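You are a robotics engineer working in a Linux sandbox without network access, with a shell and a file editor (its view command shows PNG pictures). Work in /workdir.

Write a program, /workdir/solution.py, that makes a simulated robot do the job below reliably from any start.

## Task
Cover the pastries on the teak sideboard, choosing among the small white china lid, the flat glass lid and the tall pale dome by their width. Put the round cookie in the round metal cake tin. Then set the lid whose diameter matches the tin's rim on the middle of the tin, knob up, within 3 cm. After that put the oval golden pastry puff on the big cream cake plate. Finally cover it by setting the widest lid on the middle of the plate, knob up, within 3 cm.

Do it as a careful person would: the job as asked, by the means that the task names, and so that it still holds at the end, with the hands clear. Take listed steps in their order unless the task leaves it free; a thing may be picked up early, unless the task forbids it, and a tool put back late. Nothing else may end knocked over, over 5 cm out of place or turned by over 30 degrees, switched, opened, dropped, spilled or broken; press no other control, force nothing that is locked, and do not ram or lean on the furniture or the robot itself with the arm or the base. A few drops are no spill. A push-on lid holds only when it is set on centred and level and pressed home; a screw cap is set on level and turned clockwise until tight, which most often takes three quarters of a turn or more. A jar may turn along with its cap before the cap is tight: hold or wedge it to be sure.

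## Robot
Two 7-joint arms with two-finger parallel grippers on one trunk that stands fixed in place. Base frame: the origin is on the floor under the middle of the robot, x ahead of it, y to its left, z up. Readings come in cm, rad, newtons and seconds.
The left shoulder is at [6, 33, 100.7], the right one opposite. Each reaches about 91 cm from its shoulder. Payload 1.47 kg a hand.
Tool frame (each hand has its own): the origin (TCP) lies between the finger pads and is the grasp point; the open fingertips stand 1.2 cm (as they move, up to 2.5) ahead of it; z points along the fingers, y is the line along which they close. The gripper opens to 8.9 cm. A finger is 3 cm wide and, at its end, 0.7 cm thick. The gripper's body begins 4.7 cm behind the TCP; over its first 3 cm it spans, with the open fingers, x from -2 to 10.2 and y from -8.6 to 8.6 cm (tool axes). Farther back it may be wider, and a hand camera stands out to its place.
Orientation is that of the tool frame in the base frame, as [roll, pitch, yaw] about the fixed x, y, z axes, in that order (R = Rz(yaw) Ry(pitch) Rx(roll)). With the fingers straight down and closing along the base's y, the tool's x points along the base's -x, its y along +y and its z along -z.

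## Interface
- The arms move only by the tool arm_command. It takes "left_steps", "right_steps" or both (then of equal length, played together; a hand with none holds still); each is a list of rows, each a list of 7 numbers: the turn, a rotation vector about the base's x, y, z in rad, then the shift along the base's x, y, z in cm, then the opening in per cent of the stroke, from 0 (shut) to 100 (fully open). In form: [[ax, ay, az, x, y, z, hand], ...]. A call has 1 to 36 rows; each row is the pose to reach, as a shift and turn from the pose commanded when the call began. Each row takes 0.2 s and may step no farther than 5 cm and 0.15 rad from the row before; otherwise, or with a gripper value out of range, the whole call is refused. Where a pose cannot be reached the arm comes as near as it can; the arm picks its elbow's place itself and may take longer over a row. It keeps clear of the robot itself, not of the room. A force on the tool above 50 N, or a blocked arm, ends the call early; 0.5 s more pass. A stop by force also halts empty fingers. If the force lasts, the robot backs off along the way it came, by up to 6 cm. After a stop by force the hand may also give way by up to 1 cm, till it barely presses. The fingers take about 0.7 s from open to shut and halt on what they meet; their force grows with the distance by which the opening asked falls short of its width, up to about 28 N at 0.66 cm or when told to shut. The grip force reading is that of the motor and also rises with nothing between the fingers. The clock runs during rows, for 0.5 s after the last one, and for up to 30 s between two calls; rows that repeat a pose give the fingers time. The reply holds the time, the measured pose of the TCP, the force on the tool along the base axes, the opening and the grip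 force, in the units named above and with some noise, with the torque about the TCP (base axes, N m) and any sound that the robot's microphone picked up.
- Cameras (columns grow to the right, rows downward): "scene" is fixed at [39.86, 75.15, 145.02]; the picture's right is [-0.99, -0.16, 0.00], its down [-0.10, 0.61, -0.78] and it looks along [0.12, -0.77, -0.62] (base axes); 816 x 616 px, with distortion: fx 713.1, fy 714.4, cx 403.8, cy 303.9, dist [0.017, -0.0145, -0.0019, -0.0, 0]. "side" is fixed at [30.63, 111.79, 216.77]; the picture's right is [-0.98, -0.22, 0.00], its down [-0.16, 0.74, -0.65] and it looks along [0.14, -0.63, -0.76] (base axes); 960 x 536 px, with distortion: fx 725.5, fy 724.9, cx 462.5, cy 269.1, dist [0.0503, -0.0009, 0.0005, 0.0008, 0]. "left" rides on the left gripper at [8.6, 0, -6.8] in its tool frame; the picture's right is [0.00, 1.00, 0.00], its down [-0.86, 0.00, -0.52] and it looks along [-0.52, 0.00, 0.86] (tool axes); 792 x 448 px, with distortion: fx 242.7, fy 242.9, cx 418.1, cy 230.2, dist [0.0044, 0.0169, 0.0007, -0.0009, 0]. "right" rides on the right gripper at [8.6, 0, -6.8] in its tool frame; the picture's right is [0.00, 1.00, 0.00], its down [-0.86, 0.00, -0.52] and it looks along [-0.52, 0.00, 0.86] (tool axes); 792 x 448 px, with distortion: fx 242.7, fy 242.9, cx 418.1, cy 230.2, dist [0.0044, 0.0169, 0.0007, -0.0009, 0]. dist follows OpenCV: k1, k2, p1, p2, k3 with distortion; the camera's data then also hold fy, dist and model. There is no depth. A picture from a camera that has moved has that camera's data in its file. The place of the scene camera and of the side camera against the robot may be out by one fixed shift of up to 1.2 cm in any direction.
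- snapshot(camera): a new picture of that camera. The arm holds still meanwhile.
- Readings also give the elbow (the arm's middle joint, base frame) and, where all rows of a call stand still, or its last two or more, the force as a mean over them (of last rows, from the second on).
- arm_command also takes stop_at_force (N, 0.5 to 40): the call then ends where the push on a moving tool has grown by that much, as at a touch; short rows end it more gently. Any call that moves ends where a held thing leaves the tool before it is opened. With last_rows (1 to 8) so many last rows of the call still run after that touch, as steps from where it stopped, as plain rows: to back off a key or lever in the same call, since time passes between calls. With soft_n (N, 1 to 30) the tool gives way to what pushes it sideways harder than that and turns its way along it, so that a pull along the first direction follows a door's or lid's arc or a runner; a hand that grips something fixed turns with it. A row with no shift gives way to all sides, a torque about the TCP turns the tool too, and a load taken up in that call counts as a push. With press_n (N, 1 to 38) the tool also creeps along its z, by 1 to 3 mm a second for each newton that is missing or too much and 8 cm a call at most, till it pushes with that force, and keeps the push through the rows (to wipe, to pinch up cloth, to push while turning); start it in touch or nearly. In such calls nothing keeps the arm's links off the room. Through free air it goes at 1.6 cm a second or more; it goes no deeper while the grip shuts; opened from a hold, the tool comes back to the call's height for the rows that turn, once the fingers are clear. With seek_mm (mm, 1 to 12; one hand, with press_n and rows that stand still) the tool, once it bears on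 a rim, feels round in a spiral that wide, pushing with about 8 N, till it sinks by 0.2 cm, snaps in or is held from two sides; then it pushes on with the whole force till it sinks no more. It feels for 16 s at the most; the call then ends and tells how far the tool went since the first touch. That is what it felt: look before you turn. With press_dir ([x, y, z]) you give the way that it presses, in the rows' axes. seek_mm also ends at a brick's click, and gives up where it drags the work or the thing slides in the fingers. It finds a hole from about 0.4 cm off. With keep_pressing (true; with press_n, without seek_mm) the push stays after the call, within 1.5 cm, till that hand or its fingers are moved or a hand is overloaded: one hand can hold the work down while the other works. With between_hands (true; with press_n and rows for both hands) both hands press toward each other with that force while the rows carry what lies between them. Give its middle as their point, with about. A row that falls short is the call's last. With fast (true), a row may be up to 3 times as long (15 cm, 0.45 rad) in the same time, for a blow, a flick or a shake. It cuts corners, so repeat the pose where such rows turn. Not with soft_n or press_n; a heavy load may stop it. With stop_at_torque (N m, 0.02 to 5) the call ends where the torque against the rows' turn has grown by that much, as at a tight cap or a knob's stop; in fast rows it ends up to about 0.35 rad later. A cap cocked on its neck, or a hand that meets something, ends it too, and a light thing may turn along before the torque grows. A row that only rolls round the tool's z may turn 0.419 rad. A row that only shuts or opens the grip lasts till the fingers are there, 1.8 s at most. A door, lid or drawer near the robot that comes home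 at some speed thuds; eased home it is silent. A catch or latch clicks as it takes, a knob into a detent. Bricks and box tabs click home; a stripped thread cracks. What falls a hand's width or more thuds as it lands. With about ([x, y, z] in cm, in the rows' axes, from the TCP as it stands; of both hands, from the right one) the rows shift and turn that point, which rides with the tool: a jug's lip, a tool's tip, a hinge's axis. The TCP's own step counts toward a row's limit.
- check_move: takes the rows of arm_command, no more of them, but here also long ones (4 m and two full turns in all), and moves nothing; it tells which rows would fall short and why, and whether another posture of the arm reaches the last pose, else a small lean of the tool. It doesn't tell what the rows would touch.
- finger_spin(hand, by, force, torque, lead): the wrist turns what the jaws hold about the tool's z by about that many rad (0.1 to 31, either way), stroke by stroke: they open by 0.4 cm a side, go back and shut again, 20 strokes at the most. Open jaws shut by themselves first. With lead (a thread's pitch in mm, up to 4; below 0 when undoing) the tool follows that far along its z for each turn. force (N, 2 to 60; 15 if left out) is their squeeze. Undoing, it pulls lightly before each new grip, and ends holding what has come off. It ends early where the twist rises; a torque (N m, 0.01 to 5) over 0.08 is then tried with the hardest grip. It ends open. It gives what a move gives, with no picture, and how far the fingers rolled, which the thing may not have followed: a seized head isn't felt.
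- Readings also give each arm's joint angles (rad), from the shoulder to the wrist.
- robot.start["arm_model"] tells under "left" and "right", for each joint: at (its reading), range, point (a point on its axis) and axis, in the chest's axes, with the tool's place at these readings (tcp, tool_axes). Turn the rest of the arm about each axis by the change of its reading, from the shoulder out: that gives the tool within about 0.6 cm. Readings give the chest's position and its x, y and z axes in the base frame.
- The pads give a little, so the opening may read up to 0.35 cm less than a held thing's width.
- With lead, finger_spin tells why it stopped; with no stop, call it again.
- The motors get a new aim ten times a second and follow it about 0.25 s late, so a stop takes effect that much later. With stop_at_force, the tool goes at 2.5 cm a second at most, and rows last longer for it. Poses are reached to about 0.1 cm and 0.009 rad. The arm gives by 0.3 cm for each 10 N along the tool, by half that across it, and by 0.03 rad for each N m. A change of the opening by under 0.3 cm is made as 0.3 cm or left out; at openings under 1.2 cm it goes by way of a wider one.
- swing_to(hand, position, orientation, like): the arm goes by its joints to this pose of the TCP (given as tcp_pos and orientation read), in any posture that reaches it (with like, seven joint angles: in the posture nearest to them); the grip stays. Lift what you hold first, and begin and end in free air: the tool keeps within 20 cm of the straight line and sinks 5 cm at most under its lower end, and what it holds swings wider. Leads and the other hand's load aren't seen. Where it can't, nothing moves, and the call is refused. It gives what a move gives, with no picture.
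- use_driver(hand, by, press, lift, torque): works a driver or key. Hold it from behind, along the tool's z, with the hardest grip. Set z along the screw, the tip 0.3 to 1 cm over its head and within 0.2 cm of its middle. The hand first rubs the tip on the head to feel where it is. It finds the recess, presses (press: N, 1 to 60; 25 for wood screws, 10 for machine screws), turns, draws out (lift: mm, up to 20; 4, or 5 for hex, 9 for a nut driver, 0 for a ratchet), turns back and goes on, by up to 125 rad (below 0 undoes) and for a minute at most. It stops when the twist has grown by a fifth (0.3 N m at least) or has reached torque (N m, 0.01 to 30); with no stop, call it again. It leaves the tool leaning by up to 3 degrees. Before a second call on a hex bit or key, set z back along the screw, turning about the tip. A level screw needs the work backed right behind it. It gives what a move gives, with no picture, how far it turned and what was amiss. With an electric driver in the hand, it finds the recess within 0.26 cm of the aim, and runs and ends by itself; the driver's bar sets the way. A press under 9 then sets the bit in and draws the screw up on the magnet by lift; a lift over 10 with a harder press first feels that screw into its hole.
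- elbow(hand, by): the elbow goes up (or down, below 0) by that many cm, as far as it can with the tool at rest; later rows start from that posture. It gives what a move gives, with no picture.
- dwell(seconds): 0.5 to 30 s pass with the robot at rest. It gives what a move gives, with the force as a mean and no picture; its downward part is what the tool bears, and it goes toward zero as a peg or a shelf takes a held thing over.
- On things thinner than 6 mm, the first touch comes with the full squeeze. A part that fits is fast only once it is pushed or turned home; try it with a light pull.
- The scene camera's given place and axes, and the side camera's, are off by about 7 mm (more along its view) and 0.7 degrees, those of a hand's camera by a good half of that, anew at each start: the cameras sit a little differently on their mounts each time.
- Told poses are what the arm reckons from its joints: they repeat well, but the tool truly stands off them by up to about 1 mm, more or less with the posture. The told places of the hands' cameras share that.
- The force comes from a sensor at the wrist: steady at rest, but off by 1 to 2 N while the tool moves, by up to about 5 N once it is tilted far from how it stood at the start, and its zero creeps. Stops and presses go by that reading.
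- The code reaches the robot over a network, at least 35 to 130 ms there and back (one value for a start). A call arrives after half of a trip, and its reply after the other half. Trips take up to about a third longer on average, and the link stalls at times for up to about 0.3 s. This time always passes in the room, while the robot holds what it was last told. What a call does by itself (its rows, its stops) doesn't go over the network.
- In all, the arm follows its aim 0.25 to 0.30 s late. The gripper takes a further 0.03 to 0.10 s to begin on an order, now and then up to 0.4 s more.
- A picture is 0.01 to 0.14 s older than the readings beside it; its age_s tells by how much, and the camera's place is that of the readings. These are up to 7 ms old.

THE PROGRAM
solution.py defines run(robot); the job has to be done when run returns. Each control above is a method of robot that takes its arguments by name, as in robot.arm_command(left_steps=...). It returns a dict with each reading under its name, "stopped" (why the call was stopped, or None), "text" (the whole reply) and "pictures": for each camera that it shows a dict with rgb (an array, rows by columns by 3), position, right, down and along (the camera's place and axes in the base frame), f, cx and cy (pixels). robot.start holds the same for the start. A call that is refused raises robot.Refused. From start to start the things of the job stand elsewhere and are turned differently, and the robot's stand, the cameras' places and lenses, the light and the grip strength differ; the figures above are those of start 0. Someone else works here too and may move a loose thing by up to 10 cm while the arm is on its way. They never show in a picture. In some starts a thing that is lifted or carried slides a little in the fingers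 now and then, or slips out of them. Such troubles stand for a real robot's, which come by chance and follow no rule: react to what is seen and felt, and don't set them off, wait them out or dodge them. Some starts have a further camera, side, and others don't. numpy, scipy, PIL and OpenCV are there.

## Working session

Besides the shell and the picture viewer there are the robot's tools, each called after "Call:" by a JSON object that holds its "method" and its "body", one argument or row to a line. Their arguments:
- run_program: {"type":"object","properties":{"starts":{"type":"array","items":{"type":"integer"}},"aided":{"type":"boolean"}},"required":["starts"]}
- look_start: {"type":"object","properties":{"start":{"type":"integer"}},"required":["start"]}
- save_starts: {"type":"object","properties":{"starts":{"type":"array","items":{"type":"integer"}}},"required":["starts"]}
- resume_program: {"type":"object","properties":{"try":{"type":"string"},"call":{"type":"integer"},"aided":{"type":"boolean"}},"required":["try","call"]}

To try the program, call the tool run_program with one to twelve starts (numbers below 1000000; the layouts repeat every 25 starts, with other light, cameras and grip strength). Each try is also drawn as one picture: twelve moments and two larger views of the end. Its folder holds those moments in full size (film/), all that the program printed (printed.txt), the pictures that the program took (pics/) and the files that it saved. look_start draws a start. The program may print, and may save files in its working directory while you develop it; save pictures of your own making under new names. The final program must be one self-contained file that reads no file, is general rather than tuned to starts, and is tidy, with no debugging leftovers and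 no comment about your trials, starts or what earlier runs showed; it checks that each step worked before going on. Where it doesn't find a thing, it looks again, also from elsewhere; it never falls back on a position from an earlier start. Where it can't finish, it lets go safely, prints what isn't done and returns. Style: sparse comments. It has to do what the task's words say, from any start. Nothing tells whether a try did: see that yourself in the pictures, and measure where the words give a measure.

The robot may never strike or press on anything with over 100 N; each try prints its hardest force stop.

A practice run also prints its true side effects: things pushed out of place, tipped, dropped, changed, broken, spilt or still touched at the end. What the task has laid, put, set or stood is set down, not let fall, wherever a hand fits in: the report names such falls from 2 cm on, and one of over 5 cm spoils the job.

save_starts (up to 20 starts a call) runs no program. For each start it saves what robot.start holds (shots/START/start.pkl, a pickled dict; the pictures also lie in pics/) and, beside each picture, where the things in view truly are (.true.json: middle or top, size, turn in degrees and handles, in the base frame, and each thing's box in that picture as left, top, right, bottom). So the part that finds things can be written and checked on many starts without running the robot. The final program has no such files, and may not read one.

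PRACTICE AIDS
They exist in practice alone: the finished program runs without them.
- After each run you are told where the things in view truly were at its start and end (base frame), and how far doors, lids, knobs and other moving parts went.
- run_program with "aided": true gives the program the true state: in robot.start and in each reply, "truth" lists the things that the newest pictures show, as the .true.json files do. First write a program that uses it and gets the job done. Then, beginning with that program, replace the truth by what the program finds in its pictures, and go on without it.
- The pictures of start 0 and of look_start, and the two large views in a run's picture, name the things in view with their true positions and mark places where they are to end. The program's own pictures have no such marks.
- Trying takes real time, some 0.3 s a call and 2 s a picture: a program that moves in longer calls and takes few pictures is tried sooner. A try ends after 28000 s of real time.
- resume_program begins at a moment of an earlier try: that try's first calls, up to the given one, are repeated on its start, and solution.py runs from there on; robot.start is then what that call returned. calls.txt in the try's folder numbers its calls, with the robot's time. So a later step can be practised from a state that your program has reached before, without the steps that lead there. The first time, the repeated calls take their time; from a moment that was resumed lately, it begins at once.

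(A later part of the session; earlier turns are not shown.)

View /workdir/m.png

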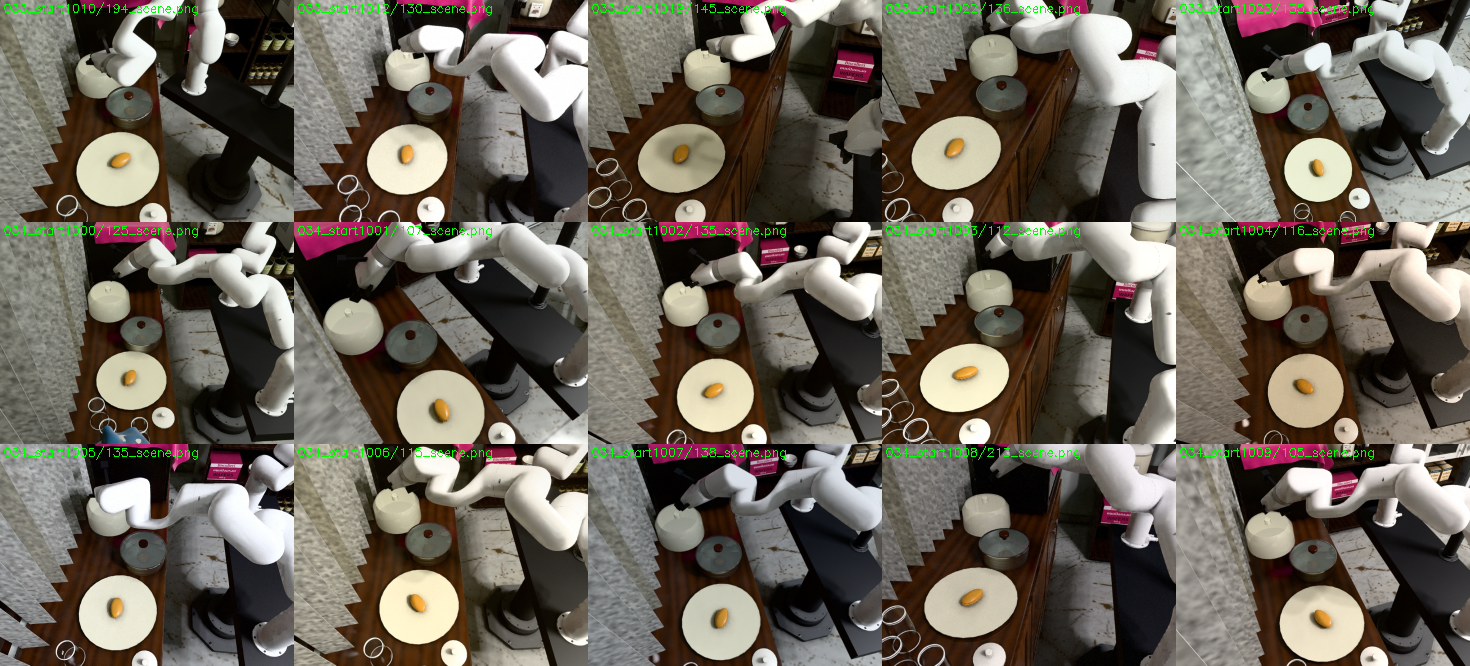

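View /workdir/m2.png

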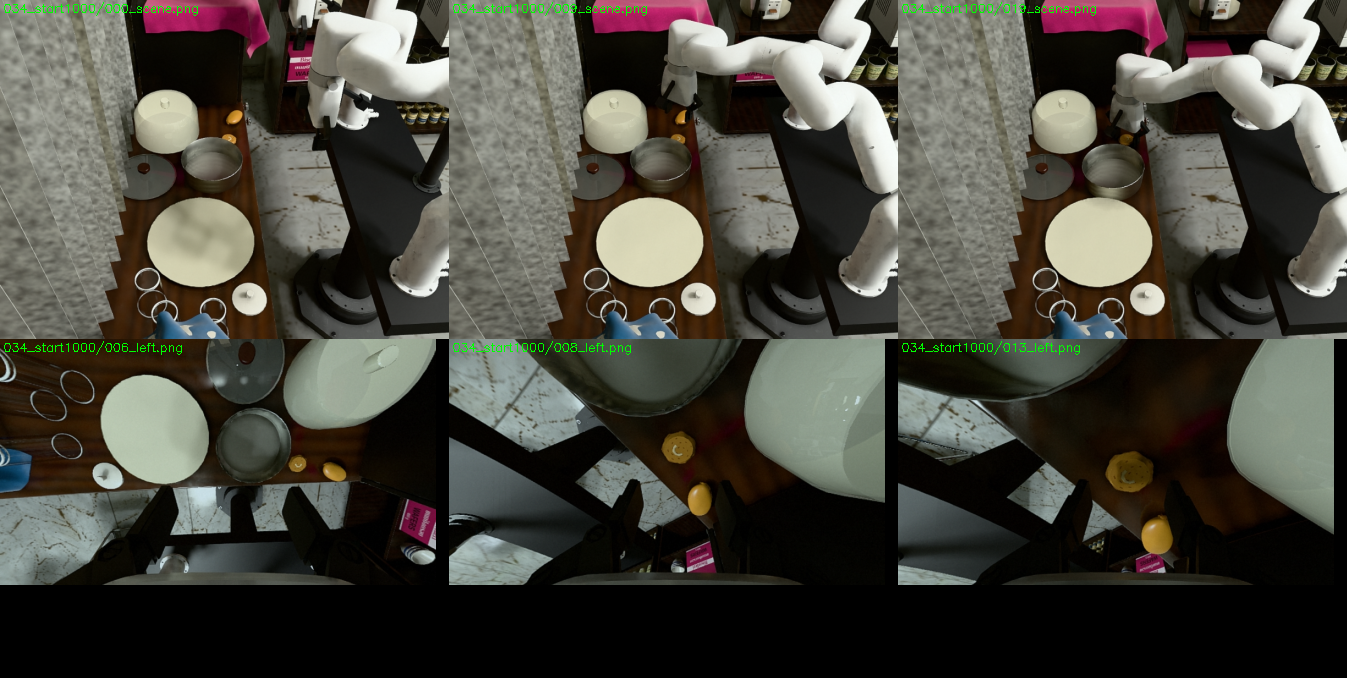

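Call:
{"method": "run_program", "body": {
  "starts": [1011,1013,1014,1015,1016,1017,1018,1020,1021,1024]
}}

```text
start 1011: the program ran to its end; ended at 285 s after 185 calls; force stops 0; side effects: fresh cookie was dropped, not set down; cashew cookie was let fall 5 cm into its place; picture: runs/035_start1011/film.png
truly, at the start (base frame, cm): cashew cookie middle [62.9, -9.1, 83.4], turned -11.0 degrees; round cake tin middle [64.0, 5.0, 86.0], turned -90.0 degrees; glass pot lid middle [84.0, 6.0, 85.2], turned -90.0 degrees; curry puff middle [59.6, -18.7, 84.3], turned -156.0 degrees; cake plate middle [68.0, 30.0, 83.9], turned -90.0 degrees; cake dome middle [77.7, -14.0, 89.5], turned -90.0 degrees
truly, at the end (base frame, cm): cashew cookie middle [63.5, 4.9, 83.7], turned 19.0 degrees; round cake tin middle [64.0, 5.0, 86.0], turned -90.0 degrees; glass pot lid middle [63.8, 5.0, 91.2], turned -98.0 degrees; cake plate middle [68.0, 30.0, 83.9], turned -90.0 degrees; cake dome middle [68.2, 29.8, 90.5], turned -90.0 degrees; big black oven door middle [53.0, -52.4, 103.1], turned to 0.0 degrees (shut 0.0, open 88.0); pink towel middle [61.4, -56.0, 117.3], its own corners [[50.9, -23.8, 103.7], [52.0, -90.9, 104.9], [82.2, -88.3, 113.3], [82.1, -24.3, 113.0]], 69% lying open; back blind slat middle [92.0, 7.2, 145.5], turned to 0.0 degrees (shut -2.0, open 70.0); back blind slat middle [92.0, 14.9, 145.5], turned to -0.0 degrees (shut -2.0, open 70.0)
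truly, parts that move: big black oven door turns from 0 (shut) to 88 (open) degrees: 0 at the start, 0 to 0 on the way, 0 at the end; back blind slat turns from -2 (shut) to 70 (open) degrees: 0 at the start, 0 to 0 on the way, 0 at the end; back blind slat turns from -2 (shut) to 70 (open) degrees: 0 at the start, 0 to 0 on the way, -0 at the end; teak sideboard eighth door turns from 0 (shut) to 100 (open) degrees: 0 at the start, 0 to 0 on the way, 0 at the end
Trying again: the cookie slipped out

start 1013: the program ran to its end; ended at 151 s after 114 calls; force stops 0; side effects: none; picture: runs/035_start1013/film.png
truly, at the start (base frame, cm): cashew cookie middle [50.6, -20.6, 83.4], turned -103.0 degrees; round cake tin middle [54.0, -5.0, 86.0], turned -90.0 degrees; glass pot lid middle [74.0, -4.0, 85.2], turned -90.0 degrees; curry puff middle [46.6, -29.3, 84.3], turned 108.0 degrees; cake plate middle [58.0, 20.0, 83.9], turned -90.0 degrees; cake dome middle [67.7, -24.0, 89.5], turned -90.0 degrees; china mug lid middle [47.0, 37.0, 84.5], turned -90.0 degrees; big black oven door middle [43.0, -62.4, 103.1], turned to 0.0 degrees (shut 0.0, open 88.0); drinking glass middle [56.0, 45.0, 88.8], turned -90.0 degrees; pink towel middle [51.4, -66.0, 117.3], its own corners [[41.0, -33.9, 103.6], [42.1, -100.9, 104.9], [72.2, -98.2, 113.3], [72.1, -34.3, 113.0]], 69% lying open; drinking glass middle [70.0, 37.0, 88.8], turned -90.0 degrees
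truly, at the end (base frame, cm): cashew cookie middle [54.1, -4.9, 83.7], turned -103.0 degrees; round cake tin middle [54.0, -5.0, 86.0], turned -90.0 degrees; glass pot lid middle [54.0, -5.0, 91.2], turned -91.0 degrees; cake plate middle [58.0, 20.0, 83.9], turned -90.0 degrees; cake dome middle [58.4, 20.2, 90.5], turned -88.0 degrees; big black oven door middle [43.0, -62.4, 103.1], turned to 0.0 degrees (shut 0.0, open 88.0); pink towel middle [51.4, -66.0, 117.3], its own corners [[41.0, -33.9, 103.6], [42.1, -100.9, 104.9], [72.2, -98.2, 113.3], [72.1, -34.3, 113.0]], 69% lying open; back blind slat middle [82.0, -2.8, 145.5], turned to 0.0 degrees (shut -2.0, open 70.0); back blind slat middle [82.0, 4.9, 145.5], turned to -0.0 degrees (shut -2.0, open 70.0)
truly, parts that move: big black oven door turns from 0 (shut) to 88 (open) degrees: 0 at the start, 0 to 0 on the way, 0 at the end; back blind slat turns from -2 (shut) to 70 (open) degrees: 0 at the start, 0 to 0 on the way, 0 at the end; back blind slat turns from -2 (shut) to 70 (open) degrees: 0 at the start, 0 to 0 on the way, -0 at the end; back blind slat turns from -2 (shut) to 70 (open) degrees: 0 at the start, 0 to 0 on the way, 0 at the end; teak sideboard eighth door turns from 0 (shut) to 100 (open) degrees: 0 at the start, 0 to 0 on the way, 0 at the end; back blind slat turns from -2 (shut) to 70 (open) degrees: 0 at the start, 0 to 0 on the way, 0 at the end; back blind slat turns from -2 (shut) to 70 (open) degrees: 0 at the start, 0 to 0 on the way, 0 at the end

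start 1014: the program ran to its end; ended at 176 s after 125 calls; force stops 0; side effects: none; picture: runs/035_start1014/film.png
truly, at the start (base frame, cm): cashew cookie middle [49.6, -13.6, 83.4], turned -145.0 degrees; round cake tin middle [58.4, 1.7, 86.0], turned 91.0 degrees; glass pot lid middle [79.0, 1.0, 85.2], turned -90.0 degrees; curry puff middle [51.8, -23.2, 84.3], turned 73.0 degrees; cake plate middle [63.0, 25.0, 83.9], turned -90.0 degrees; cake dome middle [72.7, -19.0, 89.5], turned -90.0 degrees; china mug lid middle [52.0, 42.0, 84.5], turned -90.0 degrees
truly, at the end (base frame, cm): cashew cookie middle [58.6, 1.6, 83.7], turned -141.0 degrees; round cake tin middle [58.4, 1.7, 86.0], turned 91.0 degrees; glass pot lid middle [58.4, 1.9, 91.2], turned -90.0 degrees; cake plate middle [63.0, 25.0, 83.9], turned -90.0 degrees; cake dome middle [63.1, 25.0, 90.5], turned -86.0 degrees; big black oven door middle [48.0, -57.4, 103.1], turned to 0.0 degrees (shut 0.0, open 88.0); pink towel middle [56.4, -61.0, 117.3], its own corners [[45.9, -28.8, 103.7], [47.0, -95.9, 104.9], [77.2, -93.2, 113.3], [77.1, -29.3, 113.0]], 69% lying open; back blind slat middle [87.0, 2.2, 145.5], turned to 0.0 degrees (shut -2.0, open 70.0); back blind slat middle [87.0, 9.9, 145.5], turned to -0.0 degrees (shut -2.0, open 70.0)
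truly, parts that move: big black oven door turns from 0 (shut) to 88 (open) degrees: 0 at the start, 0 to 0 on the way, 0 at the end; back blind slat turns from -2 (shut) to 70 (open) degrees: 0 at the start, 0 to 0 on the way, 0 at the end; back blind slat turns from -2 (shut) to 70 (open) degrees: 0 at the start, 0 to 0 on the way, -0 at the end; teak sideboard eighth door turns from 0 (shut) to 100 (open) degrees: 0 at the start, 0 to 0 on the way, 0 at the end; back blind slat turns from -2 (shut) to 70 (open) degrees: 0 at the start, 0 to 0 on the way, 0 at the end; back blind slat turns from -2 (shut) to 70 (open) degrees: 0 at the start, 0 to 0 on the way, 0 at the end

start 1015: the program ran to its end; ended at 163 s after 123 calls; force stops 0; side effects: none; picture: runs/035_start1015/film.png
truly, at the start (base frame, cm): cashew cookie middle [61.5, -14.7, 83.4], turned -56.0 degrees; round cake tin middle [64.0, 0.0, 86.0], turned -90.0 degrees; glass pot lid middle [84.0, 1.0, 85.2], turned -90.0 degrees; curry puff middle [55.5, -21.9, 84.3], turned 7.0 degrees; cake plate middle [68.0, 25.0, 83.9], turned -90.0 degrees; cake dome middle [77.7, -19.0, 89.5], turned -90.0 degrees; big black oven door middle [53.0, -57.4, 103.1], turned to 0.0 degrees (shut 0.0, open 88.0); pink towel middle [61.4, -61.0, 117.3], its own corners [[51.0, -28.9, 103.6], [52.1, -95.9, 104.9], [82.2, -93.2, 113.3], [82.1, -29.3, 113.0]], 69% lying open; big black oven timer dial middle [51.8, -88.5, 95.4], turned to 0.0 degrees (shut 0.0, open 180.0); china mug lid middle [57.0, 42.0, 84.5], turned -90.0 degrees; big black oven middle [69.4, -61.0, 101.2], turned -90.0 degrees; drinking glass middle [66.0, 50.0, 88.8], turned -90.0 degrees
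truly, at the end (base frame, cm): cashew cookie middle [64.0, -0.1, 83.7], turned -58.0 degrees; round cake tin middle [64.0, 0.0, 86.0], turned -90.0 degrees; glass pot lid middle [64.0, -0.1, 91.2], turned -84.0 degrees; cake plate middle [68.0, 25.0, 83.9], turned -90.0 degrees; cake dome middle [68.2, 24.7, 90.5], turned -90.0 degrees; big black oven door middle [53.0, -57.4, 103.1], turned to 0.0 degrees (shut 0.0, open 88.0); pink towel middle [61.4, -61.0, 117.3], its own corners [[51.0, -28.9, 103.6], [52.1, -95.9, 104.9], [82.2, -93.2, 113.3], [82.1, -29.3, 113.0]], 69% lying open; back blind slat middle [92.0, 2.2, 145.5], turned to 0.0 degrees (shut -2.0, open 70.0); back blind slat middle [92.0, 9.9, 145.5], turned to 0.0 degrees (shut -2.0, open 70.0)
truly, parts that move: big black oven door turns from 0 (shut) to 88 (open) degrees: 0 at the start, 0 to 0 on the way, 0 at the end; big black oven timer dial turns from 0 (shut) to 180 (open) degrees: 0 at the start, 0 to 0 on the way, 0 at the end; back blind slat turns from -2 (shut) to 70 (open) degrees: 0 at the start, 0 to 0 on the way, 0 at the end; back blind slat turns from -2 (shut) to 70 (open) degrees: 0 at the start, 0 to 0 on the way, 0 at the end; teak sideboard eighth door turns from 0 (shut) to 100 (open) degrees: 0 at the start, 0 to 0 on the way, 0 at the end

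start 1016: the program ran to its end; ended at 177 s after 136 calls; force stops 0; side effects: none; picture: runs/035_start1016/film.png
truly, at the start (base frame, cm): cashew cookie middle [57.5, -13.8, 83.4], turned -74.0 degrees; round cake tin middle [59.0, 0.0, 86.0], turned -90.0 degrees; glass pot lid middle [79.0, 1.0, 85.2], turned -90.0 degrees; curry puff middle [51.0, -23.3, 84.3], turned 69.0 degrees; cake plate middle [63.0, 25.0, 83.9], turned -90.0 degrees; cake dome middle [72.7, -19.0, 89.5], turned -90.0 degrees
truly, at the end (base frame, cm): cashew cookie middle [58.9, -0.1, 83.7], turned -74.0 degrees; round cake tin middle [59.0, 0.0, 86.0], turned -90.0 degrees; glass pot lid middle [58.9, 0.0, 91.2], turned -96.0 degrees; cake plate middle [63.0, 25.0, 83.9], turned -90.0 degrees; cake dome middle [63.2, 24.8, 90.5], turned -90.0 degrees; big black oven door middle [48.0, -57.4, 103.1], turned to 0.0 degrees (shut 0.0, open 88.0); pink towel middle [56.4, -61.0, 117.3], its own corners [[45.9, -28.8, 103.7], [47.0, -95.9, 104.9], [77.2, -93.2, 113.3], [77.1, -29.3, 113.0]], 69% lying open; back blind slat middle [87.0, 2.2, 145.5], turned to 0.0 degrees (shut -2.0, open 70.0); back blind slat middle [87.0, 9.9, 145.5], turned to 0.0 degrees (shut -2.0, open 70.0)
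truly, parts that move: big black oven door turns from 0 (shut) to 88 (open) degrees: 0 at the start, 0 to 0 on the way, 0 at the end; back blind slat turns from -2 (shut) to 70 (open) degrees: 0 at the start, 0 to 0 on the way, 0 at the end; back blind slat turns from -2 (shut) to 70 (open) degrees: 0 at the start, 0 to 0 on the way, 0 at the end; teak sideboard eighth door turns from 0 (shut) to 100 (open) degrees: 0 at the start, 0 to 0 on the way, 0 at the end; back blind slat turns from -2 (shut) to 70 (open) degrees: 0 at the start, 0 to 0 on the way, 0 at the end; back blind slat turns from -2 (shut) to 70 (open) degrees: 0 at the start, 0 to 0 on the way, 0 at the end
Trying again: the puff slipped out

start 1017: the program ran to its end; ended at 187 s after 142 calls; force stops 0; side effects: none; picture: runs/035_start1017/film.png
truly, at the start (base frame, cm): cashew cookie middle [50.6, -12.4, 83.4], turned 178.0 degrees; round cake tin middle [59.0, 0.0, 86.0], turned -90.0 degrees; glass pot lid middle [79.0, 1.0, 85.2], turned -90.0 degrees; curry puff middle [49.7, -23.5, 84.3], turned 24.0 degrees; cake plate middle [63.0, 25.0, 83.9], turned -90.0 degrees; cake dome middle [72.7, -19.0, 89.5], turned -90.0 degrees; big black oven door middle [48.0, -57.4, 103.1], turned to 0.0 degrees (shut 0.0, open 88.0); china mug lid middle [52.0, 42.0, 84.5], turned -90.0 degrees
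truly, at the end (base frame, cm): cashew cookie middle [59.0, 0.2, 83.7], turned 177.0 degrees; round cake tin middle [59.0, 0.0, 86.0], turned -90.0 degrees; glass pot lid middle [59.0, 0.1, 91.2], turned -77.0 degrees; cake plate middle [63.0, 25.0, 83.9], turned -90.0 degrees; cake dome middle [63.2, 25.1, 90.5], turned -90.0 degrees; big black oven door middle [48.0, -57.4, 103.1], turned to 0.0 degrees (shut 0.0, open 88.0); pink towel middle [56.4, -61.0, 117.3], its own corners [[45.9, -28.8, 103.6], [47.1, -95.9, 104.9], [77.2, -93.2, 113.3], [77.1, -29.3, 113.0]], 69% lying open; back blind slat middle [87.0, 2.2, 145.5], turned to 0.0 degrees (shut -2.0, open 70.0); back blind slat middle [87.0, 9.9, 145.5], turned to 0.0 degrees (shut -2.0, open 70.0)
truly, parts that move: big black oven door turns from 0 (shut) to 88 (open) degrees: 0 at the start, 0 to 0 on the way, 0 at the end; back blind slat turns from -2 (shut) to 70 (open) degrees: 0 at the start, 0 to 0 on the way, 0 at the end; back blind slat turns from -2 (shut) to 70 (open) degrees: 0 at the start, 0 to 0 on the way, 0 at the end; teak sideboard eighth door turns from 0 (shut) to 100 (open) degrees: 0 at the start, 0 to 0 on the way, 0 at the end; back blind slat turns from -2 (shut) to 70 (open) degrees: 0 at the start, 0 to 0 on the way, 0 at the end; back blind slat turns from -2 (shut) to 70 (open) degrees: 0 at the start, 0 to 0 on the way, 0 at the end

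start 1018: the program ran to its end; ended at 180 s after 143 calls; force stops 0; side effects: none; picture: runs/035_start1018/film.png
truly, at the start (base frame, cm): cashew cookie middle [52.7, -13.4, 83.4], turned 139.0 degrees; round cake tin middle [59.0, 0.0, 86.0], turned -90.0 degrees; glass pot lid middle [79.0, 1.0, 85.2], turned -90.0 degrees; curry puff middle [56.6, -23.6, 84.3], turned -118.0 degrees; cake plate middle [63.0, 25.0, 83.9], turned -90.0 degrees; cake dome middle [72.7, -19.0, 89.5], turned -90.0 degrees; big black oven door middle [48.0, -57.4, 103.1], turned to 0.0 degrees (shut 0.0, open 88.0); china mug lid middle [52.0, 42.0, 84.5], turned -90.0 degrees
truly, at the end (base frame, cm): cashew cookie middle [59.2, 0.2, 83.7], turned 141.0 degrees; round cake tin middle [59.0, 0.0, 86.0], turned -90.0 degrees; glass pot lid middle [59.1, 0.2, 91.2], turned -98.0 degrees; cake plate middle [63.0, 25.0, 83.9], turned -90.0 degrees; cake dome middle [63.5, 25.0, 90.5], turned -91.0 degrees; big black oven door middle [48.0, -57.4, 103.1], turned to 0.0 degrees (shut 0.0, open 88.0); pink towel middle [56.4, -61.0, 117.3], its own corners [[45.9, -28.8, 103.7], [47.0, -95.9, 104.9], [77.2, -93.2, 113.3], [77.1, -29.3, 113.0]], 69% lying open; back blind slat middle [87.0, 2.2, 145.5], turned to 0.0 degrees (shut -2.0, open 70.0); back blind slat middle [87.0, 9.9, 145.5], turned to 0.0 degrees (shut -2.0, open 70.0)
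truly, parts that move: big black oven door turns from 0 (shut) to 88 (open) degrees: 0 at the start, 0 to 0 on the way, 0 at the end; back blind slat turns from -2 (shut) to 70 (open) degrees: 0 at the start, 0 to 0 on the way, 0 at the end; back blind slat turns from -2 (shut) to 70 (open) degrees: 0 at the start, 0 to 0 on the way, 0 at the end; teak sideboard eighth door turns from 0 (shut) to 100 (open) degrees: 0 at the start, 0 to 0 on the way, 0 at the end; back blind slat turns from -2 (shut) to 70 (open) degrees: 0 at the start, 0 to 0 on the way, 0 at the end; back blind slat turns from -2 (shut) to 70 (open) degrees: 0 at the start, 0 to 0 on the way, 0 at the end

start 1020: the program ran to its end; ended at 153 s after 113 calls; force stops 0; side effects: none; picture: runs/035_start1020/film.png
truly, at the start (base frame, cm): cashew cookie middle [51.8, -18.4, 83.4], turned -115.0 degrees; round cake tin middle [54.0, -5.0, 86.0], turned -90.0 degrees; glass pot lid middle [74.0, -4.0, 85.2], turned -90.0 degrees; curry puff middle [46.9, -28.5, 84.3], turned -136.0 degrees; cake plate middle [58.0, 20.0, 83.9], turned -90.0 degrees; cake dome middle [67.7, -24.0, 89.5], turned -90.0 degrees; china mug lid middle [47.0, 37.0, 84.5], turned -90.0 degrees
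truly, at the end (base frame, cm): cashew cookie middle [54.0, -4.7, 83.7], turned -118.0 degrees; round cake tin middle [54.0, -5.0, 86.0], turned -90.0 degrees; glass pot lid middle [54.0, -4.9, 91.2], turned -105.0 degrees; cake plate middle [58.0, 20.0, 83.9], turned -90.0 degrees; cake dome middle [58.1, 19.9, 90.5], turned -89.0 degrees; big black oven door middle [43.0, -62.4, 103.1], turned to 0.0 degrees (shut 0.0, open 88.0); pink towel middle [51.4, -66.0, 117.3], its own corners [[40.9, -33.8, 103.7], [42.0, -100.9, 104.9], [72.2, -98.2, 113.3], [72.1, -34.3, 113.0]], 69% lying open; back blind slat middle [82.0, -2.8, 145.5], turned to 0.1 degrees (shut -2.0, open 70.0); back blind slat middle [82.0, 4.9, 145.5], turned to 0.1 degrees (shut -2.0, open 70.0)
truly, parts that move: big black oven door turns from 0 (shut) to 88 (open) degrees: 0 at the start, 0 to 0 on the way, 0 at the end; back blind slat turns from -2 (shut) to 70 (open) degrees: 0 at the start, 0 to 0.1 on the way, 0.1 at the end; back blind slat turns from -2 (shut) to 70 (open) degrees: 0 at the start, 0 to 0.1 on the way, 0.1 at the end; back blind slat turns from -2 (shut) to 70 (open) degrees: 0 at the start, 0 to 0 on the way, 0 at the end; teak sideboard eighth door turns from 0 (shut) to 100 (open) degrees: 0 at the start, 0 to 0 on the way, 0 at the end; back blind slat turns from -2 (shut) to 70 (open) degrees: 0 at the start, 0 to 0 on the way, 0 at the end

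start 1021: the program ran to its end; ended at 185 s after 141 calls; force stops 0; side effects: none; picture: runs/035_start1021/film.png
truly, at the start (base frame, cm): cashew cookie middle [52.6, -20.1, 83.4], turned -178.0 degrees; round cake tin middle [54.0, -5.0, 86.0], turned -90.0 degrees; glass pot lid middle [74.0, -4.0, 85.2], turned -90.0 degrees; curry puff middle [51.7, -30.4, 84.3], turned 166.0 degrees; cake plate middle [58.0, 20.0, 83.9], turned -90.0 degrees; cake dome middle [67.7, -24.0, 89.5], turned -90.0 degrees; big black oven door middle [43.0, -62.4, 103.1], turned to 0.0 degrees (shut 0.0, open 88.0); china mug lid middle [47.0, 37.0, 84.5], turned -90.0 degrees; pink towel middle [51.4, -66.0, 117.3], its own corners [[41.0, -33.9, 103.6], [42.1, -100.9, 104.9], [72.2, -98.2, 113.3], [72.1, -34.3, 113.0]], 69% lying open
truly, at the end (base frame, cm): cashew cookie middle [54.2, -4.8, 83.7], turned -180.0 degrees; round cake tin middle [54.0, -5.0, 86.0], turned -90.0 degrees; glass pot lid middle [54.1, -4.9, 91.2], turned -92.0 degrees; cake plate middle [58.0, 20.0, 83.9], turned -90.0 degrees; cake dome middle [58.3, 20.1, 90.5], turned -90.0 degrees; big black oven door middle [43.0, -62.4, 103.1], turned to 0.0 degrees (shut 0.0, open 88.0); pink towel middle [51.4, -66.0, 117.3], its own corners [[41.0, -33.9, 103.6], [42.1, -100.9, 104.9], [72.2, -98.2, 113.3], [72.1, -34.3, 113.0]], 69% lying open; back blind slat middle [82.0, -2.8, 145.5], turned to 0.0 degrees (shut -2.0, open 70.0); back blind slat middle [82.0, 4.9, 145.5], turned to -0.0 degrees (shut -2.0, open 70.0)
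truly, parts that move: big black oven door turns from 0 (shut) to 88 (open) degrees: 0 at the start, 0 to 0 on the way, 0 at the end; back blind slat turns from -2 (shut) to 70 (open) degrees: 0 at the start, 0 to 0 on the way, 0 at the end; back blind slat turns from -2 (shut) to 70 (open) degrees: 0 at the start, 0 to 0 on the way, -0 at the end; teak sideboard eighth door turns from 0 (shut) to 100 (open) degrees: 0 at the start, 0 to 0 on the way, 0 at the end

start 1024: the program ran to its end; ended at 159 s after 114 calls; force stops 0; side effects: none; picture: runs/035_start1024/film.png
truly, at the start (base frame, cm): cashew cookie middle [56.3, -13.7, 83.4], turned -76.0 degrees; round cake tin middle [59.0, 0.0, 86.0], turned -90.0 degrees; glass pot lid middle [79.0, 1.0, 85.2], turned -90.0 degrees; curry puff middle [53.6, -22.4, 84.3], turned -38.0 degrees; cake plate middle [63.0, 25.0, 83.9], turned -90.0 degrees; cake dome middle [72.7, -19.0, 89.5], turned -90.0 degrees; china mug lid middle [52.0, 42.0, 84.5], turned -90.0 degrees; drinking glass middle [61.0, 50.0, 88.8], turned -90.0 degrees; drinking glass middle [75.0, 42.0, 88.8], turned -90.0 degrees
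truly, at the end (base frame, cm): cashew cookie middle [59.0, 0.3, 83.7], turned -75.0 degrees; round cake tin middle [59.0, 0.0, 86.0], turned -90.0 degrees; glass pot lid middle [58.8, 0.3, 91.2], turned -90.0 degrees; cake plate middle [63.0, 25.0, 83.9], turned -90.0 degrees; cake dome middle [63.4, 25.1, 90.5], turned -89.0 degrees; big black oven door middle [48.0, -57.4, 103.1], turned to 0.0 degrees (shut 0.0, open 88.0); pink towel middle [56.4, -61.0, 117.3], its own corners [[45.9, -28.8, 103.7], [47.0, -95.9, 104.9], [77.2, -93.2, 113.3], [77.1, -29.3, 113.0]], 69% lying open; back blind slat middle [87.0, 2.2, 145.5], turned to 0.0 degrees (shut -2.0, open 70.0); back blind slat middle [87.0, 9.9, 145.5], turned to 0.0 degrees (shut -2.0, open 70.0)
truly, parts that move: big black oven door turns from 0 (shut) to 88 (open) degrees: 0 at the start, 0 to 0 on the way, 0 at the end; back blind slat turns from -2 (shut) to 70 (open) degrees: 0 at the start, 0 to 0 on the way, 0 at the end; back blind slat turns from -2 (shut) to 70 (open) degrees: 0 at the start, 0 to 0 on the way, 0 at the end; teak sideboard eighth door turns from 0 (shut) to 100 (open) degrees: 0 at the start, 0 to 0 on the way, 0 at the end
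```

View /workdir/runs/035_start1011/film.png

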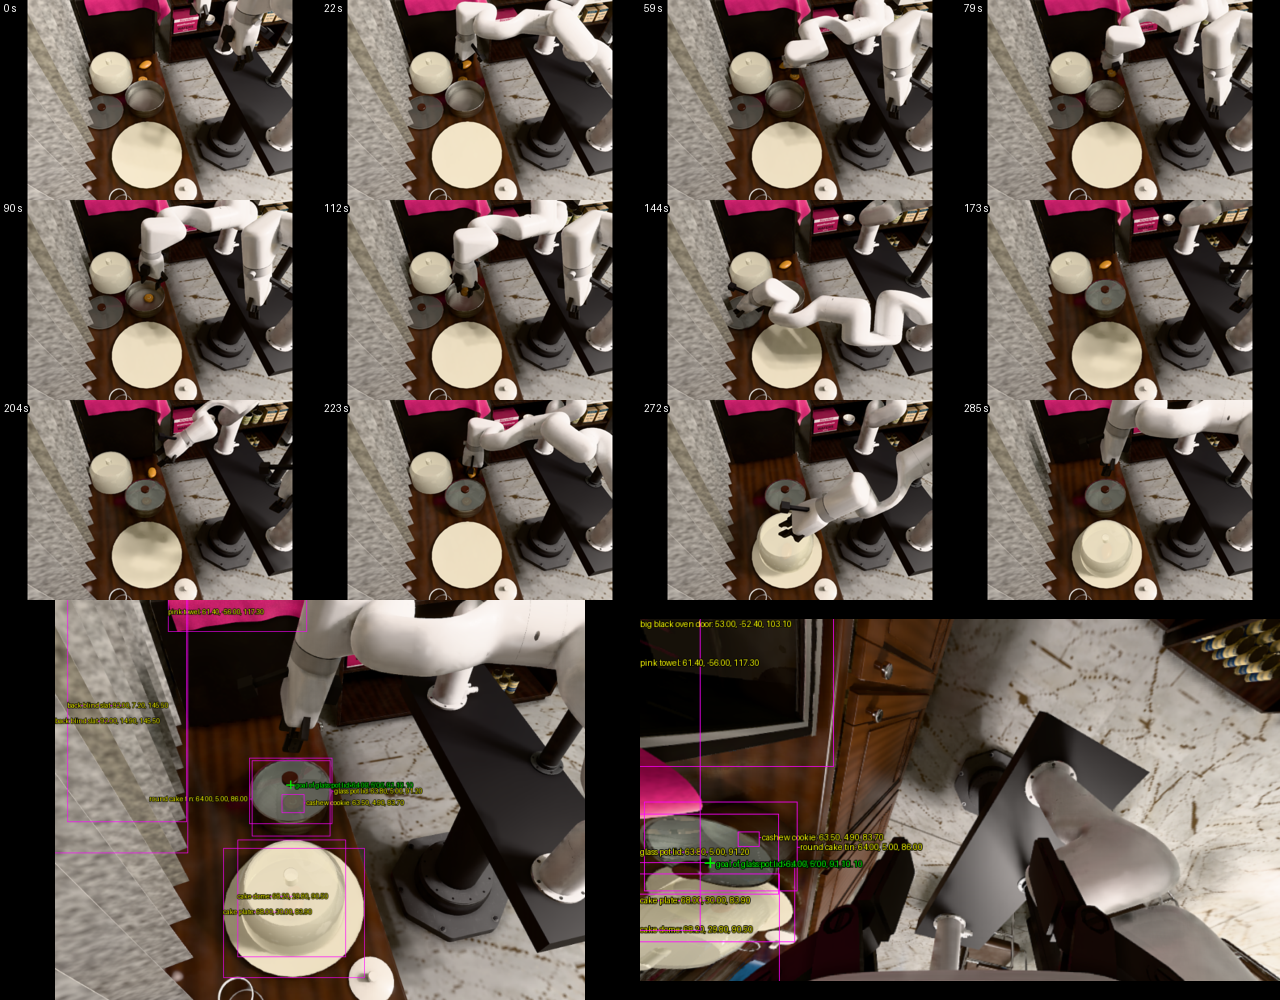

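```bash
cd /workdir; cat runs/035_start1011/calls.txt | tr '\n' ';' | sed 's/ s arm_command/a/g; s/ s snapshot/s/g' | cut -c1-1500; echo; ls runs/035_start1011/pics | grep png | tr '\n' ' ' | cut -c1-1200; echo; cat src/dev.py; cat src/aided_tail.py; cat ckg.py; cat slips.py
```

```text
1 8.3a;2 11.7a;3 14.9a;4 15.1s;5 21.7a;6 21.8s;7 22.0s;8 22.2s;9 27.2a;10 27.4s;11 28.9a;12 29.1s;13 29.2s;14 29.4s;15 40.6a;16 45.2a;17 49.7a;18 54.3a;19 57.2a;20 58.4a;21 58.5s;22 58.7s;23 58.9s;24 62.6a;25 62.8s;26 63.0s;27 63.2s;28 67.1a;29 67.2s;30 69.2a;31 71.5a;32 72.4a;33 72.5s;34 72.7s;35 72.9s;36 75.0a;37 76.0a;38 77.3a;39 79.0a;40 81.7a;41 82.8a;42 84.2a;43 84.3s;44 84.5s;45 84.7s;46 90.2a;47 90.3s;48 90.4s;49 90.6s;50 95.1a;51 95.3s;52 97.2a;53 99.6a;54 100.5a;55 100.6s;56 100.8s;57 101.0s;58 104.2a;59 105.5a;60 106.7a;61 108.4a;62 111.3a;63 111.5s;64 111.6s;65 111.8s;66 115.2a;67 117.5a;68 119.0a;69 120.0a;70 121.3a;71 121.4s;72 121.6s;73 121.8s;74 129.1a;75 132.3a;76 135.5a;77 135.6s;78 135.8s;79 136.0s;80 141.2a;81 141.4s;82 143.5a;83 143.7s;84 143.8s;85 144.0s;86 146.1a;87 147.4a;88 151.8a;89 154.8a;90 154.9s;91 155.0s;92 155.2s;93 156.6a;94 157.9a;95 159.7a;96 160.8a;97 162.1a;98 162.2s;99 162.4s;100 162.6s;101 172.5a;102 176.7a;103 176.8s;104 177.0s;105 177.1s;106 181.3a;107 181.4s;108 183.6a;109 183.7s;110 183.9s;111 184.1s;112 186.0a;113 187.8a;114 188.9a;115 190.7a;116 191.6a;117 192.8a;118 193.6a;119 196.4a;120 197.5a;121 199.7a;122 201.9a;123 203.0a;124 204.3a;125 204.4s;126 204.6s;127 204.8s;128 210.9a;129 215.4a;130 215.5s;131 215.7s;132 215.9s;133 220.4a;134 220.5s;135 222.7a;136 222.8s;137 222.9s;138 223.2s;139 225.0a;140 226.4a;141 227.5a;142 229.3a;143 230.4a;144 232.0a;145 237.2a;146 237.3s;147 237.5s;148 237.7s;149 238.9a;150 241.2a;151 244.4a;1

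000_left.png 000_right.png 000_scene.png 000_side.png 006_left.png 009_left.png 010_scene.png 011_side.png 014_left.png 016_left.png 017_scene.png 018_side.png 028_right.png 029_scene.png 030_side.png 032_right.png 033_scene.png 034_side.png 036_right.png 041_right.png 042_scene.png 043_side.png 053_right.png 054_scene.png 055_side.png 058_right.png 059_scene.png 060_side.png 062_right.png 067_right.png 068_scene.png 069_side.png 076_right.png 077_scene.png 078_side.png 085_right.png 086_scene.png 087_side.png 092_left.png 093_scene.png 094_side.png 096_left.png 099_left.png 100_scene.png 101_side.png 107_left.png 108_scene.png 109_side.png 115_left.png 116_scene.png 117_side.png 121_right.png 122_scene.png 123_side.png 125_right.png 127_right.png 128_scene.png 129_side.png 145_right.png 146_scene.png 147_side.png 151_left.png 152_scene.png 153_side.png 155_left.png 157_left.png 158_scene.png 159_side.png 168_left.png 169_scene.png 170_side.png 176_left.png 177_scene.png 178_side.png 180_left.png 181_scene.png 182_side.png 184_left.png 186_left.png 187_scene.png 188_side.png 193_left.png 194_scene.png 195_side.png 201_left.png 202_scene.png 203_side.png 205_left.png 206_scene.png 2



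# ---- development only ----
import pickle, time, builtins
np.set_printoptions(precision=2, suppress=True, linewidth=200)
ARM_MODEL = {'left': {'at': [0.8676, -0.30264, -0.21555, 1.80868, -0.06336, 1.62909, -2.48378], 'range': [[-3.05433, 3.05433], [-2.02458, 2.05949], [-3.05433, 3.05433], [-0.05236, 3.15905], [-3.05433, 3.05433], [-1.65806, 3.10669], [-3.05433, 3.05433]], 'point': [[6.0, 33.0, 0.0], [6.0, 33.0, 0.0], [0.35, 39.66, 27.97], [4.38, 36.65, 29.5], [31.38, 16.41, 39.21], [31.38, 16.41, 39.21], [37.39, 11.76, 29.5]], 'axis': [[0.0, 0.0, -1.0], [0.7628, 0.6466, 0.0], [0.1927, -0.2273, -0.9546], [0.6132, 0.7874, -0.0637], [-0.7899, 0.6104, -0.058], [0.6115, 0.7913, -0.0005], [0.0005, 0.0003, 1.0]], 'slides': [False, False, False, False, False, False, False], 'tcp': [37.38, 11.76, 14.52], 'tool_axes': [[-1.0, 0.0001, 0.0005], [0.0001, 1.0, -0.0003], [-0.0005, -0.0003, -1.0]]}, 'right': {'at': [0.98489, -0.48014, -0.33982, 2.03331, -0.15446, 1.56486, -2.45987], 'range': [[-3.05433, 3.05433], [-2.02458, 2.05949], [-3.05433, 3.05433], [-0.05236, 3.15905], [-3.05433, 3.05433], [-1.65806, 3.10669], [-3.05433, 3.05433]], 'point': [[6.0, -33.0, 0.0], [6.0, -33.0, 0.0], [-1.48, -44.28, 25.99], [2.4, -41.59, 28.27], [29.78, -20.9, 35.73], [29.78, -20.9, 35.73], [35.68, -16.11, 26.03]], 'axis': [[0.0, 0.0, 1.0], [-0.8332, 0.553, 0.0], [-0.2554, -0.3849, 0.8869], [-0.6221, 0.7677, 0.154], [0.7764, 0.6303, -0.0059], [-0.6303, 0.7764, 0.0002], [-0.0001, 0.0002, -1.0]], 'slides': [False, False, False, False, False, False, False], 'tcp': [35.68, -16.11, 11.05], 'tool_axes': [[-1.0, -0.0002, 0.0001], [-0.0002, 1.0, 0.0002], [-0.0001, 0.0002, -1.0]]}}
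TRUE = {"cookie": "cashew cookie", "puff": "curry puff", "tin": "round cake tin", "plate": "cake plate", "glass lid": "glass pot lid", "dome": "cake dome", "china lid": "china mug lid"}
TRUTH, LOG = {}, []
def print(*a):
    builtins.print(*a, file=open("trace.txt", "a"))
    if str(a[0])[:4] in ("Tryi", "Stop", "DRAW", "SEEK", "DROP"): builtins.print(*a)
class Spy:
    def __init__(self, robot):
        self.robot, self.start, self.Refused, self.n = robot, dict(robot.start), robot.Refused, 0
        if "arm_model" not in self.start:
            self.start.update(arm_model=ARM_MODEL, pictures={})
            for c in ("scene", "left", "right"): self.start["pictures"][c] = self.snapshot(camera=c)["pictures"][c]
        if NO_SIDE: self.start["pictures"] = {c: p for c, p in self.start["pictures"].items() if c != "side"}
        self.note(robot.start)
    def note(self, reply):
        for t in reply.get("truth") or []: TRUTH[t["name"]] = t
        return reply
    def snapshot(self, **k):
        self.n += 1
        return self.note(self.robot.snapshot(**k))
    def arm_command(self, **k):
        self.n += 1
        return self.robot.arm_command(**k)
def wrap_(cls, name):
    def deco(f):
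        old = getattr(cls, name)
        setattr(cls, name, lambda self, *a, **k: f(old, self, *a, **k))
    return deco
@wrap_(Body, "send")
def _(old, self, hand, rows, **g):
    stopped = old(self, hand, rows, **g); r, p = self.reading, self.pose(hand)
    print(f"#{self.robot.n} {r['time']:.1f} {hand[0]} n{len(rows)} {p[:3]} {np.degrees(p[3:]).round()} F{r[hand + '_force']} gap {r[hand + '_finger_gap']} {r[hand + '_finger_force']}N {(stopped or '')[8:110]} {r.get('heard') or ''}")
    return stopped
@wrap_(Sight, "view")
def _(old, self, camera, picture=None):
    start = picture is not None
    picture = picture or self.robot.snapshot(camera=camera)["pictures"][camera]
    LOG.append(dict(cam=camera, n=self.robot.n, start=start, pic={k: v for k, v in picture.items() if k != "rgb"}, held=self.held and self.held.thing.name, truth=dict(TRUTH), errors=dict(self.errors), room=self.room and (*self.room.corner[:2], self.room.heading),
                    known={t.name: (t.at is not None and t.state(), t.lost) for t in self.things}, reading={k: v for k, v in self.reading.items() if k not in ("pictures", "truth", "arm_model")}))
    pickle.dump(LOG, open("views.pkl", "wb"))
    return old(self, camera, picture)
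@wrap_(Sight, "fit")
def _(old, self, thing, views, measure=False):
    t0 = time.process_time(); s, c, b = old(self, thing, views, measure); t = TRUTH.get(TRUE[thing.name])
    print(f"   FIT {thing.name} v{len(views)} #{self.robot.n} {c:.2f} (was {b:.2f}) {s[:3]} yaw {np.degrees(s[3]):.0f} lean {np.degrees(s[4:6]).round()} moved {thing.at is not None and np.linalg.norm(s[:3] - thing.at):.1f}",
          f"err {np.linalg.norm((s[:3] + tipping(s[4:6]) @ [0, 0, t['size'][2] / 2]) - t['centre']):.1f} tilt {t['tilt']}" if t else "", f"cpu {time.process_time() - t0:.1f}")
    return s, c, b
@wrap_(Sight, "seek")
def _(old, self, thing, measure=False):
    print("SEEK", thing.name); return old(self, thing, measure)
@wrap_(Job, "draw_out")
def _(old, self, thing, goal):
    print("DRAW", thing.name, thing.at, goal); return old(self, thing, goal)
@wrap_(Sight, "survey")
def _(old, self):
    old(self); print("ROOM", self.room.corner, np.degrees(self.room.heading).round(1), self.errors, self.trust, [t.width and round(t.width, 1) for t in self.things])
_run = run
def run(robot):
    _run(Spy(robot))
NO_SIDE = False


_plan = Job.plan_grip
def plan_grip(self, hand, thing, goal, path, size):
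    t0 = time.process_time(); g, v = _plan(self, hand, thing, goal, path, size)
    print(f"PLAN {thing.name} {hand} cost {v:.1f} hd {np.degrees(g.heading):.0f} tilt {np.degrees(g.tilt):.0f} roll {np.degrees(g.roll):.0f} swing {np.degrees(g.swing):.0f} shy {g.shy:.1f} short {g.short:.1f} aside {g.aside[:2]} span {g.span:.1f} skew {np.degrees(wrap(2 * (g.heading - thing.yaw)) / 2):.0f} V {np.array([p[0][:2] for p in path[1:3]]).ravel().round(1)} H {self.arch(thing, thing.at + path[-1][0], goal).round()} cpu {time.process_time() - t0:.2f}")
    if v > 40:
        keys = np.stack([self.pose(hand), g.hover(), g.pose(thing.at), *g.drawn_out(), *self.way_over(g, g.drawn_out()[-1], thing.at + path[-1][0], goal)])[None]
        arm = self.arms[hand]; skip = between(keys[:, :2], 9, .5).shape[1] - 1; P = between(keys, 9, .5)
        fr, miss = arm.follow(self.joints(hand), P); mid, rad = arm.spheres([f[:, skip:] for f in fr], np.reshape(thing.opening(g.heading), (1, 1))); out = []
        for i, gp in enumerate(self.room.gaps(mid, self.solids(thing))):
            c = (outside(*gp) - rad)[0]; k = np.unravel_index(c.argmin(), c.shape)
            if c.min() < 1.5: out.append(f"s{i}:{c.min():.1f}@{k[0]}/b{k[1]}")
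        print("PLAN    binds", *out, "miss", miss[0, skip:].max().round(2), "@", miss[0, skip:].argmax(), "of", P.shape[1] - skip)
    return g, v
Job.plan_grip = plan_grip

_choose = Job.choose_grip
def choose_grip(self, thing, goal):
    g, v = _choose(self, thing, goal); print(f"CHOSE {thing.name} {g.hand[0]}{v:.0f}" + "!" * bool(g.shaky())); return g, v
Job.choose_grip = choose_grip
import glob,re,pickle,sys
from rp import *
for f in sorted(glob.glob('runs/*/trace.txt')):
    if f[5:8]<sys.argv[1] or f[5:8] in('018','019'): continue
    try: L=pickle.load(open(f.replace('trace.txt','views.pkl'),'rb'))
    except Exception: continue
    cur=None; held=None; last=None
    for l in open(f):
        if l.startswith('CHOSE') or l.startswith('PLAN ') and 'binds' not in l: cur=l.split()[1]
        m=re.match(r'#(\d+) (\S+) . n(\d+) \[(.*?)\] \[(.*?)\] F\[(.*?)\] gap (\S+) (\S+)N(.*)',l)
        if m and cur=='cookie':
            if int(m[3])>1 and float(m[8])>2 and not held:
                n=int(last[1]); v=[x for x in L if x['n']<n and x['truth'].get('cashew cookie')]
                if not v: break
                t=v[-1]['truth']['cashew cookie']; p=np.r_[np.array(last[4].split(),float),np.radians(np.array(last[5].split(),float))]
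                T=tool_axes(p); s=np.sign(p[4]); corner=p[:3]+T@[-1.5*s,0,fingertip(float(last[7]))]; h=np.array([np.cos(p[5]),np.sin(p[5]),0])
                held=f"tilt {np.degrees(p[4]):4.0f} gap {last[7]} {last[8]}N in {s*(np.array(t['centre'])-corner)@h:5.2f} side {(np.array(t['centre'])-corner)@T[:,1]:5.2f} z {corner[2]:.2f} yaw {(t['yaw']-np.degrees(p[5]))%30:.0f}"; t0=float(last[2]); tl=abs(p[4])
            if held and float(m[8])<1.5:
                if tl>.13 or 'left the' in l: print(f[5:-10],held,f"{float(m[2])-t0:.1f}s",'SLIP' if 'left the' in l else '')
                held=None
            last=m
import glob,re
n=0
for f in sorted(glob.glob('runs/*/trace.txt')):
    if f[5:8]<'014': continue
    cur=None; out=[]; lines=open(f).read().split('\n'); n+=1
    for i,l in enumerate(lines):
        if l.startswith('CHOSE') or l.startswith('PLAN ') and not 'binds' in l: cur=l.split()[1]
        if ('left the tool' in l) or l.startswith('DROP'):
            nxt=[m[0] for x in lines[i:i+14] if 'FIT '+str(cur) in x for m in [re.search(r'tilt \S+',x)] if m]
            z=re.search(r'\[(.*?)\]',l); z=z[1].split()[2] if z else '?'
            out.append(f"{'D' if l.startswith('DROP') else ''}{cur} z{z} "+(nxt[0] if nxt else ''))
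    if out: print(f[5:-10],*out,sep=' | ')
print(n)
```

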